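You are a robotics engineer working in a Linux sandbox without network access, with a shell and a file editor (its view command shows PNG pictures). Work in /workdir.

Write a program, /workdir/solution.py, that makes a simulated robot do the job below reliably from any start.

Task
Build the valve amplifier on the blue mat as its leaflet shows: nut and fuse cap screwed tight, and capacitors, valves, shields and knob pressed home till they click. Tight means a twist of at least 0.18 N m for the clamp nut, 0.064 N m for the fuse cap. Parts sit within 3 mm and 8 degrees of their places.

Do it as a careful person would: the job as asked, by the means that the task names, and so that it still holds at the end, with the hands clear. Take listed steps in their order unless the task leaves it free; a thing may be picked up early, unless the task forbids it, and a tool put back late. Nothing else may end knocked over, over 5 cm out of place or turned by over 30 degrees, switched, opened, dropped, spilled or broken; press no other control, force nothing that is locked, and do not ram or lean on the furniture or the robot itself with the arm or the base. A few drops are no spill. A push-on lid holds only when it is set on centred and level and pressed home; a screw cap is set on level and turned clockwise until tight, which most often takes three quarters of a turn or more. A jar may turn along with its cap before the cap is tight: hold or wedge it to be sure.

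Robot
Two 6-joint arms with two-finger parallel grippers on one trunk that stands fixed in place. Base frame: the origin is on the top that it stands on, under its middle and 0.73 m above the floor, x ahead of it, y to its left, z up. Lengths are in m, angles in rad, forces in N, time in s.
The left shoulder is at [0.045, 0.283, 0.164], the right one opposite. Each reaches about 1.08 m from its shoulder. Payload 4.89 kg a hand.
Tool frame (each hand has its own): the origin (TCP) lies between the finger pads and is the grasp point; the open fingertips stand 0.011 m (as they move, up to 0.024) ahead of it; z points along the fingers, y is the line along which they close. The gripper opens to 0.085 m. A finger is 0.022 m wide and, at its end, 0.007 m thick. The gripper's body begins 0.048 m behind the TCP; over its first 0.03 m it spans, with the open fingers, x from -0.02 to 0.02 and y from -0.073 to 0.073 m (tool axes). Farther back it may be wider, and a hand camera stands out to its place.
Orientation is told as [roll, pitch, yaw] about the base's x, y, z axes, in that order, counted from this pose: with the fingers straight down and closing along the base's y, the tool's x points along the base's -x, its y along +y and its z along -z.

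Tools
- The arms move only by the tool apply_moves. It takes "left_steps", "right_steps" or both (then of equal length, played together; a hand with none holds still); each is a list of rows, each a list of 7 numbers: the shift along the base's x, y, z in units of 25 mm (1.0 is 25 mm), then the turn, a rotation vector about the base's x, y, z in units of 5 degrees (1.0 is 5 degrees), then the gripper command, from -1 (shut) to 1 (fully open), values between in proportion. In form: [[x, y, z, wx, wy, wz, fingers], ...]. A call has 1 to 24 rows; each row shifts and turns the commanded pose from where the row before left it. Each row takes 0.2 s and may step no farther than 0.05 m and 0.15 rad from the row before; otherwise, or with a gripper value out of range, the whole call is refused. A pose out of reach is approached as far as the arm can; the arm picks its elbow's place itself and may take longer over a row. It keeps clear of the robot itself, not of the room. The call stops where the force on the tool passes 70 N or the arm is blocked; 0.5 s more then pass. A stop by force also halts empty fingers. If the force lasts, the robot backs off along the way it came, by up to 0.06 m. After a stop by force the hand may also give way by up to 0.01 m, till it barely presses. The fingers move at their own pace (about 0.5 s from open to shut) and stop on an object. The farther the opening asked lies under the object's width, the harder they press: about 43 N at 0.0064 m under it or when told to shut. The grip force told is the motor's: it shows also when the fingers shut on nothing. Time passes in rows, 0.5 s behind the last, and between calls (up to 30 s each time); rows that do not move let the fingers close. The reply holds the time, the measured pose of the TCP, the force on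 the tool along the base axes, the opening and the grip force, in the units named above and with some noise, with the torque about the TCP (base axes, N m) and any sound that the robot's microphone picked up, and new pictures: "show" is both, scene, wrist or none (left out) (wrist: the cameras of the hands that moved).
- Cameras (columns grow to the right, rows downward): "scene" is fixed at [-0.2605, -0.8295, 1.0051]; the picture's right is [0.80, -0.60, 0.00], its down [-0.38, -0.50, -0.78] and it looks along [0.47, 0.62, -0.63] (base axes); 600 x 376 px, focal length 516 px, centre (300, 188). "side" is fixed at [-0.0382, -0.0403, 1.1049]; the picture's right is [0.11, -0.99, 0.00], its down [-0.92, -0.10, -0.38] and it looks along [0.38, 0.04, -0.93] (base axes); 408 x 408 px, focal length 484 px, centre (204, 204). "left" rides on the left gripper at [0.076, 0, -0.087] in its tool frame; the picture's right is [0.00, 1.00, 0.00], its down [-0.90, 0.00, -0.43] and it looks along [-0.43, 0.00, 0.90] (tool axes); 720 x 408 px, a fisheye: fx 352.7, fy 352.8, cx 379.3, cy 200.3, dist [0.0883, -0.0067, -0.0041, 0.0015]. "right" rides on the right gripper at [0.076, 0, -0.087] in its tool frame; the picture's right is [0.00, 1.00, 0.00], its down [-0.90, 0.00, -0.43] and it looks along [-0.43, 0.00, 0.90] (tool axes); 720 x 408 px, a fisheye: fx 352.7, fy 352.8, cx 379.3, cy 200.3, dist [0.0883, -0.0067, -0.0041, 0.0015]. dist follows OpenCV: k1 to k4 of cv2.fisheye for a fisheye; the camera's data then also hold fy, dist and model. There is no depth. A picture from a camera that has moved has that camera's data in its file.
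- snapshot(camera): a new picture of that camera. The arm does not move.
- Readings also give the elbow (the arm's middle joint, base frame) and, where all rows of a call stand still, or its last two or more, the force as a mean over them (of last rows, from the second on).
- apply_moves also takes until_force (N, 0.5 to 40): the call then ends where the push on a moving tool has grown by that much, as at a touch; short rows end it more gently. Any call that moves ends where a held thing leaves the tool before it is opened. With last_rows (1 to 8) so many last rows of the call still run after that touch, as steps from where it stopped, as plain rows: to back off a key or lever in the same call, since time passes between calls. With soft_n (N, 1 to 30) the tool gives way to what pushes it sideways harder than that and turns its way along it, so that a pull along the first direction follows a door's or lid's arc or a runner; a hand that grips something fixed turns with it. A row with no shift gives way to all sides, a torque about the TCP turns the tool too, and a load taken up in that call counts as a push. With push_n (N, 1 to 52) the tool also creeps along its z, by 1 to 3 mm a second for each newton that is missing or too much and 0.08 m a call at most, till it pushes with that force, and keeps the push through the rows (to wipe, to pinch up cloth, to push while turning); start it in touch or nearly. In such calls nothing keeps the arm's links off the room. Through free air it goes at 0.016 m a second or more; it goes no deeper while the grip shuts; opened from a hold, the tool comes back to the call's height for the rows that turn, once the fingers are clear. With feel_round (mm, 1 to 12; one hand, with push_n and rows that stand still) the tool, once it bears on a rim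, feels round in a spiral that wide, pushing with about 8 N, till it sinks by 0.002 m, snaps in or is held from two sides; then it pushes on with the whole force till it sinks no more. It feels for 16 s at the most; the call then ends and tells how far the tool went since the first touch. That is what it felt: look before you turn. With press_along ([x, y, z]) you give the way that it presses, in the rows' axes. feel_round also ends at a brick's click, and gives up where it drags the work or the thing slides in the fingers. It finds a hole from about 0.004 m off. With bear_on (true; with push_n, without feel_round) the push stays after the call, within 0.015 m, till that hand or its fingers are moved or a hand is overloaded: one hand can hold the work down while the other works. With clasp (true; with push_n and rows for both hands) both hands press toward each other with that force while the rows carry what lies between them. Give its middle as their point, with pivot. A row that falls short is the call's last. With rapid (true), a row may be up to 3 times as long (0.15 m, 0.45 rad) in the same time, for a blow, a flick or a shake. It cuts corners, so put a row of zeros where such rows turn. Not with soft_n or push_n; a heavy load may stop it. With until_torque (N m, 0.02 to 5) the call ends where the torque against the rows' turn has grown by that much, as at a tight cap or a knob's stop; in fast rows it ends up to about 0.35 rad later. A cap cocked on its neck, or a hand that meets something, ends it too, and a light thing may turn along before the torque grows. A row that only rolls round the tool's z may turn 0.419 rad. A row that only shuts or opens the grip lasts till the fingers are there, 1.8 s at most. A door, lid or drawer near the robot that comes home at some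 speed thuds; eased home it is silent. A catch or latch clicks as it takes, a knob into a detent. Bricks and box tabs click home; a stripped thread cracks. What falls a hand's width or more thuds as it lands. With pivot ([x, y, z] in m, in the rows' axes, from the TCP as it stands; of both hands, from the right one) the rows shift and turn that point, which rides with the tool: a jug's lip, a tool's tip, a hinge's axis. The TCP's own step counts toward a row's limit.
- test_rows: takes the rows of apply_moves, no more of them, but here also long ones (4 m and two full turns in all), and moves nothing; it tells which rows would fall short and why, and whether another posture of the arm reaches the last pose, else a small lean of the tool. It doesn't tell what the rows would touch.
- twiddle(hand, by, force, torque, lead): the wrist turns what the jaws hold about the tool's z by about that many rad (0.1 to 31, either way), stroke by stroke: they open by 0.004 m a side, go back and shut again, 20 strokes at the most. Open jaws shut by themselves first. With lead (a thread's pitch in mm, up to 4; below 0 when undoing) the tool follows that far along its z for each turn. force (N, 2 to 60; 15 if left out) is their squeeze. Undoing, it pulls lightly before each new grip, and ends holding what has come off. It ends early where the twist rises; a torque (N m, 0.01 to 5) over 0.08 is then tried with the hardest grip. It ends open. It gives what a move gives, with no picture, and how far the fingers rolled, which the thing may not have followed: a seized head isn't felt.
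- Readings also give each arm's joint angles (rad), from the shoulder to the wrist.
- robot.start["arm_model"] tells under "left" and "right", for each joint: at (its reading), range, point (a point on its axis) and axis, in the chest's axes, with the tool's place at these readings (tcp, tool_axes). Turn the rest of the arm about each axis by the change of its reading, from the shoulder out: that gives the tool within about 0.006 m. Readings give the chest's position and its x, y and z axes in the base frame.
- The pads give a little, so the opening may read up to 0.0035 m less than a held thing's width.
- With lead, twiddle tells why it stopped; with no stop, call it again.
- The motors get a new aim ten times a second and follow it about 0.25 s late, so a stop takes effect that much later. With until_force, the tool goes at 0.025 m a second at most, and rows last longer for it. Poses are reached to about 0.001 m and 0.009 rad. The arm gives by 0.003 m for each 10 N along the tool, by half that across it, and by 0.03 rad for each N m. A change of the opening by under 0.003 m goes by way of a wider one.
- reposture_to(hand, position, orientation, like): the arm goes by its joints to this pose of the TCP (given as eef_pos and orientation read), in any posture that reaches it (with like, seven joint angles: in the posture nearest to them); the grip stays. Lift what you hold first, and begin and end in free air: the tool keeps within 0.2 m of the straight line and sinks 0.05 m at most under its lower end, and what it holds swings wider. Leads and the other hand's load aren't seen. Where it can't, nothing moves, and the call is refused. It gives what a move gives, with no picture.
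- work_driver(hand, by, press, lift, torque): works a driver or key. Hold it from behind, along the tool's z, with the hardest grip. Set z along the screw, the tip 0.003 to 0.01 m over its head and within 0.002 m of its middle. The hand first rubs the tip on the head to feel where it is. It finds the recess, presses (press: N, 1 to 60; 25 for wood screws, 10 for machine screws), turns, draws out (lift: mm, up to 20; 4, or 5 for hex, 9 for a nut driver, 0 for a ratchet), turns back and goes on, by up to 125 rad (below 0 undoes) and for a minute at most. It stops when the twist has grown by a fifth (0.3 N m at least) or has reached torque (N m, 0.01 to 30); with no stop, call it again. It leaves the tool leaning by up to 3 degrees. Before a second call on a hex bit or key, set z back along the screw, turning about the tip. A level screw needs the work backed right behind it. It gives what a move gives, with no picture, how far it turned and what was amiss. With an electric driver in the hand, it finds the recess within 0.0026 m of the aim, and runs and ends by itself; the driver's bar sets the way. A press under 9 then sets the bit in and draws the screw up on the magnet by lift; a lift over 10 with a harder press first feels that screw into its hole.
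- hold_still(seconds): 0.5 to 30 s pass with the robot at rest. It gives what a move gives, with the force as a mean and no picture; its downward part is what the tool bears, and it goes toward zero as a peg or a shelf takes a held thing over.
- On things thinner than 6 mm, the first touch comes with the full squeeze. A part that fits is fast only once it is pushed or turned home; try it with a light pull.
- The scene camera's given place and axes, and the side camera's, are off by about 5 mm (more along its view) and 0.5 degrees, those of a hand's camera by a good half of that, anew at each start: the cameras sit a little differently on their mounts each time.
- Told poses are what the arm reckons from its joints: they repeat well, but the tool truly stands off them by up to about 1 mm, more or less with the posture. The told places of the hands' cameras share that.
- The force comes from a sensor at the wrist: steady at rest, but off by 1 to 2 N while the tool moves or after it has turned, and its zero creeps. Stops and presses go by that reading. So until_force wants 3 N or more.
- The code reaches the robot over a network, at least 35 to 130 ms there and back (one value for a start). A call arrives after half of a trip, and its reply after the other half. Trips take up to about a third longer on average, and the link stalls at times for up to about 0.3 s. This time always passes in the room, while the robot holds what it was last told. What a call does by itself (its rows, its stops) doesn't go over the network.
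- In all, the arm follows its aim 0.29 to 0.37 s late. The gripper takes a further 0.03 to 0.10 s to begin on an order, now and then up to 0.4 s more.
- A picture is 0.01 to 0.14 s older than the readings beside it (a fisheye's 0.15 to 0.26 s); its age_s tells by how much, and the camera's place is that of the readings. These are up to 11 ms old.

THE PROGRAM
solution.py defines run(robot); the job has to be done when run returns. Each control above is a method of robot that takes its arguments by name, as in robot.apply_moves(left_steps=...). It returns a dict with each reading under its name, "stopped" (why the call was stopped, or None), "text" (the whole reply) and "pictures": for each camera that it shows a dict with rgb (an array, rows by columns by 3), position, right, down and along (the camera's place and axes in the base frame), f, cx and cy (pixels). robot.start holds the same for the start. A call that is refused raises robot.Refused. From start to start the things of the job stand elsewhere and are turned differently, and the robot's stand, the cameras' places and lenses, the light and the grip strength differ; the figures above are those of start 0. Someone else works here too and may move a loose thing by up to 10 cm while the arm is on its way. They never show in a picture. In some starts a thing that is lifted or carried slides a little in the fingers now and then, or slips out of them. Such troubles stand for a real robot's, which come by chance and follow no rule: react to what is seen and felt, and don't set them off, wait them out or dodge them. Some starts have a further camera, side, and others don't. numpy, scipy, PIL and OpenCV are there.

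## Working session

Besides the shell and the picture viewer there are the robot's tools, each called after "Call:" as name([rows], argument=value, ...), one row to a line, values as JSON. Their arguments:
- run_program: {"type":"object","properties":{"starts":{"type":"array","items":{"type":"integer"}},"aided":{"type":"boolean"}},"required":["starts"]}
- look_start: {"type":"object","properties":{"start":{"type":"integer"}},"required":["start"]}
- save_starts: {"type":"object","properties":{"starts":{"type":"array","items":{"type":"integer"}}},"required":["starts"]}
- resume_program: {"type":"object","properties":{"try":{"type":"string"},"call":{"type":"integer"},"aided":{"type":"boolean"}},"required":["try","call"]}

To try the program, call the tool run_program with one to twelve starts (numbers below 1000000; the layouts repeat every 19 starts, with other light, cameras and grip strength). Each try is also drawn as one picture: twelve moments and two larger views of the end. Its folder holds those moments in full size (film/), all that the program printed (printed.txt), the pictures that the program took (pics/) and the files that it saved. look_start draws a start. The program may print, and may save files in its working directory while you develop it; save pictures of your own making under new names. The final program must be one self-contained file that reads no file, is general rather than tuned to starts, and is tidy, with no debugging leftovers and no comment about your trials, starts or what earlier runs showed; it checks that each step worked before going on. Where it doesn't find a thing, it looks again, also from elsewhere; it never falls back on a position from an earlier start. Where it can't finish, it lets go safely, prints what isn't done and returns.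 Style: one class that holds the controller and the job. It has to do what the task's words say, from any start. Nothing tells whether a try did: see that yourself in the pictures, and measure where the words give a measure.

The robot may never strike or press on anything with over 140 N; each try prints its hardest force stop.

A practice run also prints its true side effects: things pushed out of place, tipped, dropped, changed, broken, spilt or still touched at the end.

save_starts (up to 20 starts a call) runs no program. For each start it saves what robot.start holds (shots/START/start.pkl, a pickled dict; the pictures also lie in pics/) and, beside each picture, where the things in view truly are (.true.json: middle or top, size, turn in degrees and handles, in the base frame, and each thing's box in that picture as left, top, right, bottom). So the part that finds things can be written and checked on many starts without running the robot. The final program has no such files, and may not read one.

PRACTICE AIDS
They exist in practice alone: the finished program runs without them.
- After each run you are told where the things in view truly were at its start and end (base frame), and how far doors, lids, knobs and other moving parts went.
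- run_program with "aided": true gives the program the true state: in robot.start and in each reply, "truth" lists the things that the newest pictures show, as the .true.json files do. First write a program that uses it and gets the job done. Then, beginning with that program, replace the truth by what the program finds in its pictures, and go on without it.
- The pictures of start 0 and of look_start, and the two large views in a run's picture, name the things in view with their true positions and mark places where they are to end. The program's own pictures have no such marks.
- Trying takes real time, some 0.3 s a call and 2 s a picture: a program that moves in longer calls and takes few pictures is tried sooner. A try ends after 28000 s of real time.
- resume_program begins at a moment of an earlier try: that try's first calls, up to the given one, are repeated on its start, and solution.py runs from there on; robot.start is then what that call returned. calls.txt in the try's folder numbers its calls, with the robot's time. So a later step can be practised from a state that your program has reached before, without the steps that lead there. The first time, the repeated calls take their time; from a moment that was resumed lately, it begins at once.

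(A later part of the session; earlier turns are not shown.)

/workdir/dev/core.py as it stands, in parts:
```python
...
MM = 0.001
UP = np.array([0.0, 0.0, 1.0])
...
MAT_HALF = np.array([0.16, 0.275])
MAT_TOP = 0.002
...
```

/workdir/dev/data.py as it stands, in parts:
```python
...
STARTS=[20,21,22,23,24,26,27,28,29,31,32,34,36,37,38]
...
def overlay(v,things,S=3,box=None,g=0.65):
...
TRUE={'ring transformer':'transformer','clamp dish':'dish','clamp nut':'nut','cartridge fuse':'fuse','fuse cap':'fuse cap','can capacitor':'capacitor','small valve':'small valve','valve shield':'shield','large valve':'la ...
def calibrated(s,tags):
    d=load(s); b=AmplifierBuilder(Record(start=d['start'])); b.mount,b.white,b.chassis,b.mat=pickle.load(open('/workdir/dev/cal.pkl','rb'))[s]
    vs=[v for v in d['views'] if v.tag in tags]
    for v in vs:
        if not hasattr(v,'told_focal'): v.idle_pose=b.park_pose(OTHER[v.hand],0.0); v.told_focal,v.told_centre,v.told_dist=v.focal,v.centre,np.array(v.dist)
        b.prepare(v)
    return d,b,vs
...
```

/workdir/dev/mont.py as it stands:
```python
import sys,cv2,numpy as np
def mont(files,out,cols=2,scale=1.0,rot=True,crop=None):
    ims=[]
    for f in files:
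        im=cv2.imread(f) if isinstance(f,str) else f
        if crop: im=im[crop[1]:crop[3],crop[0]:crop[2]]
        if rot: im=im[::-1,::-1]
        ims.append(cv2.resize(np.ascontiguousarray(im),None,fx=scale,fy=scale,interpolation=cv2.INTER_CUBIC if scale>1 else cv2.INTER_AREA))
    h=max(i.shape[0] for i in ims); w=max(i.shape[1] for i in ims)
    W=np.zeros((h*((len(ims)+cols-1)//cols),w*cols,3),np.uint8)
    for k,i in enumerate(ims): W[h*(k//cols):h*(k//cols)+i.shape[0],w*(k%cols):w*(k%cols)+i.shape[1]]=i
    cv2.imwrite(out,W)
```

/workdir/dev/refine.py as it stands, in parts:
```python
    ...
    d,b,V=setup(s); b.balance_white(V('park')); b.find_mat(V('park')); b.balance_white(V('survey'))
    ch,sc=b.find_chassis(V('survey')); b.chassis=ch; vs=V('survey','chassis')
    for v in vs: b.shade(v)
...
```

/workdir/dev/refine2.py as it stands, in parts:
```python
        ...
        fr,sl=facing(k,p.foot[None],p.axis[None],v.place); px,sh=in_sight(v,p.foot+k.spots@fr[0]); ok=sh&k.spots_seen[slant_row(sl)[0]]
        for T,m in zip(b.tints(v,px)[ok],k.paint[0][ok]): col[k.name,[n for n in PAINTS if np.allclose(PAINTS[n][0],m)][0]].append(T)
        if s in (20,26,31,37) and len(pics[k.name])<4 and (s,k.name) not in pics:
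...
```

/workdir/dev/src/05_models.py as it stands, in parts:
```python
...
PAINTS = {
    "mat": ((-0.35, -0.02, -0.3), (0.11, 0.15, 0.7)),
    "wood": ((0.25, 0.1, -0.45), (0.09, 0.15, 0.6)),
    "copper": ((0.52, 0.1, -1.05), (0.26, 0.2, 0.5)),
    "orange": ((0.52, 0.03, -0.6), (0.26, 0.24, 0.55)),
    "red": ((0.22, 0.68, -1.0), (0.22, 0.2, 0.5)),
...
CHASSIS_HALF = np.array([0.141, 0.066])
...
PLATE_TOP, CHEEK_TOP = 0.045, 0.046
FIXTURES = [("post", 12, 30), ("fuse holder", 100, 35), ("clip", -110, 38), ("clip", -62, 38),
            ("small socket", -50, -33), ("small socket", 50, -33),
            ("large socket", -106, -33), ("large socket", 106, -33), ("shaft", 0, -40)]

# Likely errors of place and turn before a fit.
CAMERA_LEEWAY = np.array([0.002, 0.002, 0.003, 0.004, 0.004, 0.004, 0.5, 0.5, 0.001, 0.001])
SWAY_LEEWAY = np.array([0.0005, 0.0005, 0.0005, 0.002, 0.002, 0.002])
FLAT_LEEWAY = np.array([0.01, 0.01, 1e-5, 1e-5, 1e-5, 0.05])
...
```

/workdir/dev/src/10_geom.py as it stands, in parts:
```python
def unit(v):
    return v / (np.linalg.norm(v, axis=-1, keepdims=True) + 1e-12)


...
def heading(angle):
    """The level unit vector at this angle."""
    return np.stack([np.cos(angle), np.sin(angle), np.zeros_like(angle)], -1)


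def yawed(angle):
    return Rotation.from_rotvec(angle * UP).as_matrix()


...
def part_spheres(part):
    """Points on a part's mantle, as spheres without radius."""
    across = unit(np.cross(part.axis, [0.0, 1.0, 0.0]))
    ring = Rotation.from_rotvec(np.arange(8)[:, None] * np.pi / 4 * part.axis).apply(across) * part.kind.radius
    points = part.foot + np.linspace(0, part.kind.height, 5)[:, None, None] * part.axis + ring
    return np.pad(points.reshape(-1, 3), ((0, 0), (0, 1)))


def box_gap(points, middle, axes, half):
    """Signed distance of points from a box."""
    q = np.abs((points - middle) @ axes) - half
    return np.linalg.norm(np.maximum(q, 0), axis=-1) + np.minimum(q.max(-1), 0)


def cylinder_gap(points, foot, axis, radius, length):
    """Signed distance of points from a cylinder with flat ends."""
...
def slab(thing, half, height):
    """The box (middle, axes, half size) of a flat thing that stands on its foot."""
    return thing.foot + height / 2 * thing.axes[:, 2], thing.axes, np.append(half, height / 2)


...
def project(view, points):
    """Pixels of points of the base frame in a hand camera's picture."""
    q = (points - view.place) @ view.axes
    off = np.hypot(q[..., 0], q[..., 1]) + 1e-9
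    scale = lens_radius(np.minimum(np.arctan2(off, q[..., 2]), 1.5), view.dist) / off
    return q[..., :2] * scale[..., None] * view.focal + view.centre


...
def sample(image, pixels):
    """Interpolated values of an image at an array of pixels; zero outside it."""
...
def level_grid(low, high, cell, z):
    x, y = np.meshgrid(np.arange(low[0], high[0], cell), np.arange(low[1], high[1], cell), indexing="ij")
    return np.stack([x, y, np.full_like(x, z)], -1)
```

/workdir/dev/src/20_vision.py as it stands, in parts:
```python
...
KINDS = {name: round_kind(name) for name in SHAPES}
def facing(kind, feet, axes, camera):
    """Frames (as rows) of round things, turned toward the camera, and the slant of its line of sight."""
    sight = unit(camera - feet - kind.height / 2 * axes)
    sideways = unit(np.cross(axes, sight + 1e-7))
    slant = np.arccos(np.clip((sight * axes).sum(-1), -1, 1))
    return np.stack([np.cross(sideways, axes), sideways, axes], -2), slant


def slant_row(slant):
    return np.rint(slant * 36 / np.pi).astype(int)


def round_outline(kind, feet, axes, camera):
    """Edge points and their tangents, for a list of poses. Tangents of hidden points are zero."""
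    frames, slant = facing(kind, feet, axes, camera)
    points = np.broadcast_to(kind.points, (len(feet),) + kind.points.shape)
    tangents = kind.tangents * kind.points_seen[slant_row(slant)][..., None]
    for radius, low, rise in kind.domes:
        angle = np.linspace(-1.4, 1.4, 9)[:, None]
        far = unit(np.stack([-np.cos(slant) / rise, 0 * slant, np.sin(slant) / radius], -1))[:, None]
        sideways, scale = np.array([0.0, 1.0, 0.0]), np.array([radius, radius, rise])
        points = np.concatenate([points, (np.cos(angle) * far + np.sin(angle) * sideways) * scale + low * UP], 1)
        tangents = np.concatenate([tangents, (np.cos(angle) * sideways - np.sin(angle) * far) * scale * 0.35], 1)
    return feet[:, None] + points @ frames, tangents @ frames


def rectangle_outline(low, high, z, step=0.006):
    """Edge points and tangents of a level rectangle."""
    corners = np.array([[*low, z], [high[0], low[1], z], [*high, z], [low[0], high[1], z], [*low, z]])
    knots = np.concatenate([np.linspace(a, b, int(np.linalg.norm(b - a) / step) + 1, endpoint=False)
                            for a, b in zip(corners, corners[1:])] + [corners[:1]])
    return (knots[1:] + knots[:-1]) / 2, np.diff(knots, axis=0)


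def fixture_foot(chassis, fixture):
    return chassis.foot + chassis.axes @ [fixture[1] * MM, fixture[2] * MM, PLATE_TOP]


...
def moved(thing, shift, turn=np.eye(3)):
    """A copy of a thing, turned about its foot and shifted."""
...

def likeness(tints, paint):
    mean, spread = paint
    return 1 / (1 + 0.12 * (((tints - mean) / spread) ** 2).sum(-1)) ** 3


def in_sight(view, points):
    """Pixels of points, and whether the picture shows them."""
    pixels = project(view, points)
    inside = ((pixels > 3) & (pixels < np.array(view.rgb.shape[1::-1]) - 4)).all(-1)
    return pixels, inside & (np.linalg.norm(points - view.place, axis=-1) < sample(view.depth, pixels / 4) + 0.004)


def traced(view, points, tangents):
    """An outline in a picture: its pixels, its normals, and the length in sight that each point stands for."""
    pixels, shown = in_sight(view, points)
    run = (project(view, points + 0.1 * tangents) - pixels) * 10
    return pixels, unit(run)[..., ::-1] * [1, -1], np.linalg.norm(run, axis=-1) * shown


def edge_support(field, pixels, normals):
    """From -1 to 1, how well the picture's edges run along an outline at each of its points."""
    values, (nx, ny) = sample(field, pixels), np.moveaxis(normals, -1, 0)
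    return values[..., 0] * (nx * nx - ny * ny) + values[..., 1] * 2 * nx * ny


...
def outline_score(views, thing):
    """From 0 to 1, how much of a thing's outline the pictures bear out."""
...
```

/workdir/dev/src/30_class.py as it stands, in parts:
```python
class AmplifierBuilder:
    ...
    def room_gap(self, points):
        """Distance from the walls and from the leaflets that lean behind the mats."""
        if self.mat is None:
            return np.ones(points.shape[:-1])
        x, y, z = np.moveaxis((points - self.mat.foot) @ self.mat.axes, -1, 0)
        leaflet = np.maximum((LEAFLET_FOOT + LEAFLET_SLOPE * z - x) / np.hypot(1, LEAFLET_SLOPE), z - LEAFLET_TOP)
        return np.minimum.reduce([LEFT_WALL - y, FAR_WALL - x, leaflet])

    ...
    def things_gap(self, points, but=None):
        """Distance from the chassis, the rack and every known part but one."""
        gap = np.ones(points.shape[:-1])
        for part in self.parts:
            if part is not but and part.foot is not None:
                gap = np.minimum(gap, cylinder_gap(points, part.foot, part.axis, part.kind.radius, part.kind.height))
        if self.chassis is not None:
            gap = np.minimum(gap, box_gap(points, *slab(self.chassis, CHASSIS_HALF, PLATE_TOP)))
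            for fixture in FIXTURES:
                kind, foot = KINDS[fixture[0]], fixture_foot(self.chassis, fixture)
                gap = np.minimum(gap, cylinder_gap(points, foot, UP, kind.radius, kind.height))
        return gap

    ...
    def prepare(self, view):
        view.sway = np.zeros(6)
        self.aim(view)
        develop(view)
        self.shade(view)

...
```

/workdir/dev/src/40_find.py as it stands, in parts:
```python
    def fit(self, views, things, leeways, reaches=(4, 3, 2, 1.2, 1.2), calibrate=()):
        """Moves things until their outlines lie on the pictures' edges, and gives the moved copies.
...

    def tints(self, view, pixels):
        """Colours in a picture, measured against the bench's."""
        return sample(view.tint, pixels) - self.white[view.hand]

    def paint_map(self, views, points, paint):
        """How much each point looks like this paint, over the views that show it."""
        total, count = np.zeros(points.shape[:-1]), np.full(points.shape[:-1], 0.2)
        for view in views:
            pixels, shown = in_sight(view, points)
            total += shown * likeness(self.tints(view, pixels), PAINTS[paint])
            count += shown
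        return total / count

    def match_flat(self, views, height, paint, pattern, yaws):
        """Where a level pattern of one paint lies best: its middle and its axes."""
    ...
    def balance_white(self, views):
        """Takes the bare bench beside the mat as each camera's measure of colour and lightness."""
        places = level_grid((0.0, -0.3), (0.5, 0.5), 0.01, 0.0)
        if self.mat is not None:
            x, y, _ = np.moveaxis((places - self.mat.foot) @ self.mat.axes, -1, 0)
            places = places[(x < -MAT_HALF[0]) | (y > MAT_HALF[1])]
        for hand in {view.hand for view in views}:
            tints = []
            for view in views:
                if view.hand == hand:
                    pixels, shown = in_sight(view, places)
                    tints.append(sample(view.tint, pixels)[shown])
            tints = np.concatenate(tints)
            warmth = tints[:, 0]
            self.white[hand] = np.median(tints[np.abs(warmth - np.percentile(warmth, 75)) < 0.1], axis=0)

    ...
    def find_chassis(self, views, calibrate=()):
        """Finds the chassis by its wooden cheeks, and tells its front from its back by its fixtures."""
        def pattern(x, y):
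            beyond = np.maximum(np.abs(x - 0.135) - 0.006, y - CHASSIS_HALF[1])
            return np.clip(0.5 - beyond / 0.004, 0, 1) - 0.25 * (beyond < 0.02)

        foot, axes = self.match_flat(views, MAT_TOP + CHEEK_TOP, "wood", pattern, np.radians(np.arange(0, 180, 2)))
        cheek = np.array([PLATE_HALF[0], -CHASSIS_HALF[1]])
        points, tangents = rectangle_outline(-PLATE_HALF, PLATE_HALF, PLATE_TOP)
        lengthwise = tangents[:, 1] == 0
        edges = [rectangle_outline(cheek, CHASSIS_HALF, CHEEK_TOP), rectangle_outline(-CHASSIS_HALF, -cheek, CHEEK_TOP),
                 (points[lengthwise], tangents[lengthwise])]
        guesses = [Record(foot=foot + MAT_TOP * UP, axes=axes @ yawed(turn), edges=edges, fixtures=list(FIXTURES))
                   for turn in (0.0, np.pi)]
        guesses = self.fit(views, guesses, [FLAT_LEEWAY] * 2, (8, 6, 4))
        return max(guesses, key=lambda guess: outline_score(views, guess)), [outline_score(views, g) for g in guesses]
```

```bash
cd /workdir && python3 - <<'E'
p='dev/src/05_models.py'; s=open(p).read()
s=s.replace('''    "copper":''','''    "white": ((0.01, -0.01, 0.5), (0.06, 0.06, 0.3)),
    "copper":''')
s=s.replace('''
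# Likely errors''','''
# The rack in its own frame. Its holes are place and radius in mm; the fuse comes in the first.
RACK_HALF = np.array([0.1415, 0.02])
RACK_TOP, RACK_FLOOR = 0.011, 0.004
RACK_HOLES = [(-119.6, 3.7), (-64.6, 7.2), (-9.5, 7.2), (50.7, 10.6), (116.3, 10.6)]

# The leaflet's steps: the part, its fixture, and how high its foot is over the plate in mm,
# where it first meets a rim and when it is home.
STEPS = [("transformer", "post", 18, 0), ("dish", "post", 42, 28), ("nut", "post", 42, 31),
         ("fuse", "fuse holder", 17, 0), ("fuse cap", "fuse holder", 17, 10.5),
         ("capacitor", "clip", 10, 0), ("small valve", "small socket", 7, 0), ("shield", "small socket", 7, 0),
         ("large valve", "large socket", 7, 0), ("knob", "shaft", 15, 3)]

# Likely errors''')
open(p,'w').write(s)

p='dev/src/20_vision.py'; s=open(p).read()
s=s.replace('''def round_outline(kind, feet, axes, camera):''','''def round_outline(kind, feet, axes, camera, stride=1):''')
s=s.replace('''    points = np.broadcast_to(kind.points, (len(feet),) + kind.points.shape)
    tangents = kind.tangents * kind.points_seen[slant_row(slant)][..., None]
''','''    tangents = kind.tangents[::stride] * kind.points_seen[slant_row(slant), ::stride, None]
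    points = np.broadcast_to(kind.points[::stride], tangents.shape)
''')
s=s.replace('''        angle = np.linspace(-1.4, 1.4, 9)[:, None]''','''        angle = np.linspace(-1.4, 1.4, 9)[::min(stride, 4), None]''')
s=s.replace('''def fixture_foot(''','''def circle_outline(middle, radius):
    out = heading(np.arange(16) * np.pi / 8)
    return middle + radius * out, np.cross(UP, out) * radius * np.pi / 8


def fixture_foot(''')
s+='''

def resemblance(views, kind, feet, axes, field="sharp", stride=1):
    """From 0 to 1, how well the pictures bear out a part's outline and colours at each of its poses."""
    edge, edge_weight, colour, colour_weight = np.zeros((4, len(feet)))
    middles = feet + kind.height / 2 * axes
    for view in views:
        sight = middles - view.place
        distance = np.linalg.norm(sight, axis=1)
        near = np.flatnonzero((distance < 0.5) & (np.abs(project(view, middles) / view.centre - 1) < 1.1).all(1))
        pixels, normals, length = traced(view, *round_outline(kind, feet[near], axes[near], view.place, stride))
        edge[near] += (edge_support(getattr(view, field), pixels, normals) * length).sum(1) * stride
        edge_weight[near] += length.sum(1) * stride
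        frames, slant = facing(kind, feet[near], axes[near], view.place)
        pixels, shown = in_sight(view, feet[near, None] + kind.spots @ frames)
        weight = (shown & kind.spots_seen[slant_row(slant)]) / distance[near, None]
        colour[near] += (likeness(view, pixels, kind.paint) * weight).sum(1)
        colour_weight[near] += weight.sum(1)
    return edge / (edge_weight + 30) * np.sqrt(np.minimum(colour / (colour_weight + 1) / 0.45, 1))


def leaning(tilts, count=24):
    """Axes that lean from the upright by these angles in degrees, all round."""
    return np.array([np.sin(tilt) * heading(k * 2 * np.pi / count) + np.cos(tilt) * UP
                     for tilt in np.radians(tilts) for k in range(count if np.sin(tilt) > 0.01 else 1)])


def resting_foot(kind, places, axes):
    """Where the feet of parts are that rest with their middles over these places."""
    upright = np.abs(axes[..., 2:])
    height = upright * kind.height / 2 + np.sqrt(np.maximum(1 - upright ** 2, 0)) * kind.radius
    return places + height * UP - kind.height / 2 * axes


def middle_of(part):
    return part.foot + part.kind.height / 2 * part.axis


def part_gap(points, part):
    return cylinder_gap(points, part.foot, part.axis, part.kind.radius, part.kind.height)


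def overlap(a, b):
    """Whether two parts would take up the same room."""
    return min(part_gap(np.vstack([part_spheres(one)[:, :3], middle_of(one)]), other).min()
               for one, other in ((a, b), (b, a))) < -0.003
'''
s=s.replace('''def likeness(tints, paint):
    mean, spread = paint
    return 1 / (1 + 0.12 * (((tints - mean) / spread) ** 2).sum(-1)) ** 3''','''def likeness(view, pixels, paint):
    """From 0 to 1, how much these pixels look like a paint."""
    mean, spread = paint
    return 1 / (1 + 0.12 * (((sample(view.tint, pixels) - view.white - mean) / spread) ** 2).sum(-1)) ** 3''')
open(p,'w').write(s)

p='dev/src/10_geom.py'; s=open(p).read()
s=s.replace("across = unit(np.cross(part.axis, [0.0, 1.0, 0.0]))","across = unit(np.cross(part.axis, np.eye(3)[np.abs(part.axis).argmin()]))")
open(p,'w').write(s)

p='dev/src/30_class.py'; s=open(p).read()
s=s.replace("        view.sway = np.zeros(6)\n","        view.sway, view.white = np.zeros(6), self.white[view.hand]\n")
s=s.replace("cylinder_gap(points, part.foot, part.axis, part.kind.radius, part.kind.height))","part_gap(points, part))")
s=s.replace('''        if self.chassis is not None:
            gap = np.minimum(gap, box_gap''','''        if self.rack is not None:
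            gap = np.minimum(gap, box_gap(points, *slab(self.rack, RACK_HALF, RACK_TOP)))
        if self.chassis is not None:
            gap = np.minimum(gap, box_gap''')
open(p,'w').write(s)

p='dev/src/40_find.py'; s=open(p).read()
a=s.index('    def tints('); b=s.index('    def paint_map(')
s=s[:a]+s[b:]
s=s.replace("likeness(self.tints(view, pixels), PAINTS[paint])","likeness(view, pixels, PAINTS[paint])").replace("self.white[hand] = np.median","self.white[hand][:] = np.median")
s=s[:s.index('        guesses = [Record(foot=foot + MAT_TOP')]+'''        return self.either_way(views, Record(foot=foot + MAT_TOP * UP, axes=axes, edges=edges, fixtures=FIXTURES))

    def find_rack(self, views):
        def pattern(x, y):
            beyond = np.maximum(x - RACK_HALF[0], y - RACK_HALF[1])
            return np.clip(-beyond / 0.002, -1, 1) * (beyond < 0.02)

        foot, axes = self.match_flat(views, MAT_TOP + RACK_TOP, "white", pattern, np.radians(np.arange(0, 180, 2)))
        edges = [rectangle_outline(-RACK_HALF, RACK_HALF, RACK_TOP)]
        edges += [circle_outline([x * MM, 0, RACK_TOP], radius * MM) for x, radius in RACK_HOLES]
        return self.either_way(views, Record(foot=foot + MAT_TOP * UP, axes=axes, edges=edges, fixtures=[]))

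    def either_way(self, views, flat):
        """Fits a flat thing as it is and turned end for end, and gives the better."""
        guesses = self.fit(views, [flat, moved(flat, 0.0, yawed(np.pi))], [FLAT_LEEWAY] * 2, (8, 6, 4, 2))
        return max(guesses, key=lambda guess: outline_score(views, guess))

    def on_ground(self, places):
        """These places, set down on what lies there: the bench, a mat, the rack or the chassis."""
        places = np.array(places, float)
        x, y, _ = np.moveaxis((places - self.mat.foot) @ self.mat.axes, -1, 0)
        height = MAT_TOP * ((np.abs(x) < MAT_HALF[0]) & (y < MAT_HALF[1]))
        for thing, half, top in ((self.rack, RACK_HALF, RACK_TOP), (self.chassis, CHASSIS_HALF, PLATE_TOP)):
            over = (np.abs((places - thing.foot) @ thing.axes)[..., :2] < half).all(-1)
            height = np.where(over, thing.foot[2] + top, height)
        places[..., 2] = height
        return places

    def busyness(self, views, places):
        """How much it looks as though some small thing stood at each of these places."""
        points = places + 0.008 * UP
        total, weight = np.zeros(points.shape[:-1]), np.full(points.shape[:-1], 2.5)
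        for view in views:
            pixels, shown = in_sight(view, points)
            share = shown / np.linalg.norm(points - view.place, axis=-1) ** 3
            total += share * sample(view.busy, pixels)
            weight += share
        return total / weight

    def settle(self, views, part, reaches=(4, 3, 2, 1.2)):
        """A copy of a resting part, fitted to the pictures, with its score."""
        steep = np.abs(part.axis[2])
        sink, tip = (0.0003, 0.006) if steep > 0.97 else (0.0003, 0.02) if steep < 0.1 else (0.003, 0.2)
        part, = self.fit(views, [part], [np.array([0.005, 0.005, sink, tip, tip, 0.2])], reaches)
        part.score = resemblance(views, part.kind, part.foot[None], part.axis[None])[0]
        return part

    def search(self, views, kind, places, axes, count):
        """The likeliest poses of a part that rests over one of these places along one of these axes."""
        feet = resting_foot(kind, places[:, None], axes).reshape(-1, 3)
        axes = np.tile(axes, (len(places), 1))
        for stride, keep in ((7, 1500), (1, 300)):
            merit = [resemblance(views, kind, feet[k:k + 2000], axes[k:k + 2000], "broad", stride)
                     for k in range(0, len(feet) + 1, 2000)]
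            best = np.argsort(-np.concatenate(merit))[:keep]
            feet, axes = feet[best], axes[best]
        found = []
        while len(feet) and len(found) < count:
            found.append(self.settle(views, Record(kind=kind, foot=feet[0], axis=axes[0])))
            apart = (np.linalg.norm(feet - feet[0], axis=1) > 0.008) | (axes @ axes[0] < 0.8)
            feet, axes = feet[apart], axes[apart]
        return found
'''
open(p,'w').write(s)
for f in ('refine.py','refine2.py'):
    s=open('dev/'+f).read().replace('ch,sc=b.find_chassis','ch=b.find_chassis').replace('b.tints(v,px)','(sample(v.tint,px)-v.white)'); open('dev/'+f,'w').write(s)
E
dev/build.sh; cd dev; cat > t1.py <<'E'
from data import *
from multiprocessing import Pool
def job(s):
    d,b,vs=calibrated(s,('survey',)); m=b.mat.foot; t0=time.time(); b.rack=b.find_rack(vs)
    G=b.on_ground(level_grid((-.1,-.45),(m[0]+.2,m[1]+.5),.003,0)).reshape(-1,3); G=G[(b.busyness(vs,G)>.16)&(b.room_gap(G)>-.01)]
    out=f'{s} rack {(b.rack.foot-m)*1e3} {b.rack.axes[1,0]:.0f} n{len(G)}'
    for n in TRUE:
        if n=='cartridge fuse': continue
        T=[t for t in d['things'] if t['name']==n]; F=b.search(vs,KINDS[TRUE[n]],G,leaning([0]),5)
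        dist=np.array([[np.linalg.norm(middle_of(f)-t['centre']) for t in T] for f in F]).reshape(len(F),-1); sc=np.array([f.score for f in F])
        out+=' |'+TRUE[n][:3]+' '+','.join('%.0f%s'%(100*max([0,*sc[dist[:,i]<(.003 if t['tilt']<20 else .02)]]),'L'*(t['tilt']>20)) for i,t in enumerate(T))+'/%.0f'%(100*max([0,*sc[(dist>.02).all(1)]]))
    return out+' %.0fs'%(time.time()-t0)
for r in Pool(2).imap(job,STARTS): print(r)
E
OMP_NUM_THREADS=1 python3 t1.py
```

```text
20 rack [70.51  9.38  2.  ] 1 n15501 |tra 60/19 |dis 61/39 |nut 65/32 |fus 68/29 |cap 76,73/27 |sma 54,52/30 |shi 80,61/15 |lar 51,48/24 |kno 78/43 16s
21 rack [70.07  9.12  2.  ] 1 n15554 |tra 59/18 |dis 56/39 |nut 66/29 |fus 73/27 |cap 71,76/26 |sma 50,53/31 |shi 80,0/0 |lar 55,48/23 |kno 70/44 16s
22 rack [69.82  9.01  2.  ] 1 n12793 |tra 55/0 |dis 47/36 |nut 58/24 |fus 79/27 |cap 62,67/28 |sma 50,53/28 |shi 72,64/16 |lar 52,50/28 |kno 75/45 15s
23 rack [70.22  8.96  2.  ] 1 n13032 |tra 55/0 |dis 59/37 |nut 64/32 |fus 31L/38 |cap 66,74/25 |sma 60,51/26 |shi 76,79/14 |lar 0L,50/25 |kno 77/43 14s
24 rack [70.11  9.07  2.  ] 1 n15951 |tra 63/0 |dis 59/36 |nut 62/27 |fus 75/28 |cap 70,59/27 |sma 49,46/31 |shi 64,77/0 |lar 58,49/18 |kno 78/42 15s
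26 rack [69.91  9.84  2.  ] 1 n13426 |tra 51/0 |dis 64/37 |nut 68/34 |fus 79/29 |cap 71,77/32 |sma 0L,58/29 |shi 82,73/16 |lar 63,60/23 |kno 73/40 12s
27 rack [70.16  9.56  2.  ] 1 n16636 |tra 62/0 |dis 66/37 |nut 70/29 |fus 78/33 |cap 73,80/31 |sma 47,56/32 |shi 60,75/19 |lar 56,58/0 |kno 68/43 13s
28 rack [70.27  8.59  2.  ] 1 n12670 |tra 51/0 |dis 65/35 |nut 58/27 |fus 72/34 |cap 67,68/29 |sma 51,0L/27 |shi 64,0/15 |lar 52,54/21 |kno 67/41 14s
29 rack [70.18  9.38  2.  ] 1 n13116 |tra 51/0 |dis 57/38 |nut 58/27 |fus 65/30 |cap 74,69/32 |sma 52,0L/28 |shi 72,56/15 |lar 62,58/25 |kno 69/44 12s
31 rack [69.84  9.96  2.  ] 1 n11992 |tra 62/0 |dis 56/39 |nut 64/24 |fus 79/29 |cap 71,78/31 |sma 51,52/28 |shi 78,75/14 |lar 55,63/23 |kno 78/43 11s
32 rack [69.94  8.89  2.  ] 1 n14193 |tra 56/0 |dis 60/37 |nut 65/29 |fus 80/33 |cap 68,70/26 |sma 0L,51/28 |shi 77,72/15 |lar 55,51/25 |kno 80/43 12s
34 rack [69.53  9.12  2.  ] 1 n12823 |tra 57/0 |dis 60/37 |nut 64/27 |fus 70/25 |cap 68,76/27 |sma 61,61/33 |shi 80,79/15 |lar 0L,59/27 |kno 80/44 16s
36 rack [70.15  9.03  2.  ] 1 n15723 |tra 58/17 |dis 58/34 |nut 55/32 |fus 65/27 |cap 65,66/27 |sma 0L,42/31 |shi 51,67/16 |lar 48,51/21 |kno 69/46 15s
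37 rack [70.36  9.59  2.  ] 1 n15140 |tra 56/0 |dis 53/38 |nut 69/32 |fus 70/29 |cap 64,68/27 |sma 47,50/29 |shi 68,70/14 |lar 56,47/22 |kno 64/44 17s
38 rack [70.18 10.77  2.  ] 1 n14044 |tra 54/0 |dis 45/36 |nut 43/26 |fus 74/32 |cap 70,58/24 |sma 54,43/27 |shi 61,73/13 |lar 43,46/20 |kno 68/41 16s
```

```bash
cd /workdir/dev; cat > t2.py <<'E'
from data import *
ims=[]
for s,ns in ((21,['valve shield']),(28,['valve shield']),(38,['clamp dish','volume knob','small valve','clamp nut'])):
    d,b,vs=calibrated(s,('survey',)); m=b.mat.foot; b.rack=b.find_rack(vs)
    G=b.on_ground(level_grid((-.1,-.45),(m[0]+.2,m[1]+.5),.003,0)).reshape(-1,3); G=G[(b.busyness(vs,G)>.16)&(b.room_gap(G)>-.01)]
    for n in ns:
        print(s,[(t['centre'],t['tilt']) for t in d['things'] if t['name']==n])
        for f in b.search(vs,KINDS[TRUE[n]],G,leaning([0]),4)[:3]:
            print('  ',middle_of(f)*1e3,round(f.score,2)); v=min(vs,key=lambda v:np.linalg.norm(v.place-f.foot)+1-in_sight(v,middle_of(f)[None])[1][0])
            ims.append(overlay(v,[f],2,(project(v,middle_of(f)),50)))
mont(ims,'/workdir/pics/a.png',6)
E
OMP_NUM_THREADS=1 python3 t2.py
```

```text
21 [([0.323, -0.109, 0.024], 0), ([0.233, -0.192, 0.024], 8)]
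   [ 322.9  -108.08   23.82] 0.8
   [ 232.96 -187.43   24.01] 0.62
   [ 323.14 -114.08   23.99] 0.4
28 [([0.16, -0.292, 0.023], 6), ([0.139, -0.019, 0.023], 5)]
   [ 159.5  -291.03   23.97] 0.64
   [136.21 -20.44  22.09] 0.57
   [208.34  98.72  69.18] 0.14
38 [([0.454, 0.249, 0.007], 0)]
   [454.71 247.94   6.52] 0.45
   [249.73 -63.36  51.5 ] 0.36
   [250.52 152.66  51.55] 0.32
38 [([0.38, -0.174, 0.011], 0)]
   [ 380.2  -172.93   10.49] 0.68
   [259.55 149.91  55.58] 0.41
   [260.07 -60.49  55.51] 0.39
38 [([0.449, -0.129, 0.028], 0), ([0.492, -0.025, 0.028], 0)]
   [ 449.3  -127.5    27.49] 0.54
   [492.83 -23.75  27.54] 0.43
   [318.77  30.58  72.6 ] 0.24
38 [([0.32, 0.238, 0.012], 0)]
   [319.82 236.84  12.03] 0.43
   [328.73 153.06  57.  ] 0.26
   [329.07 104.32  57.06] 0.2
```

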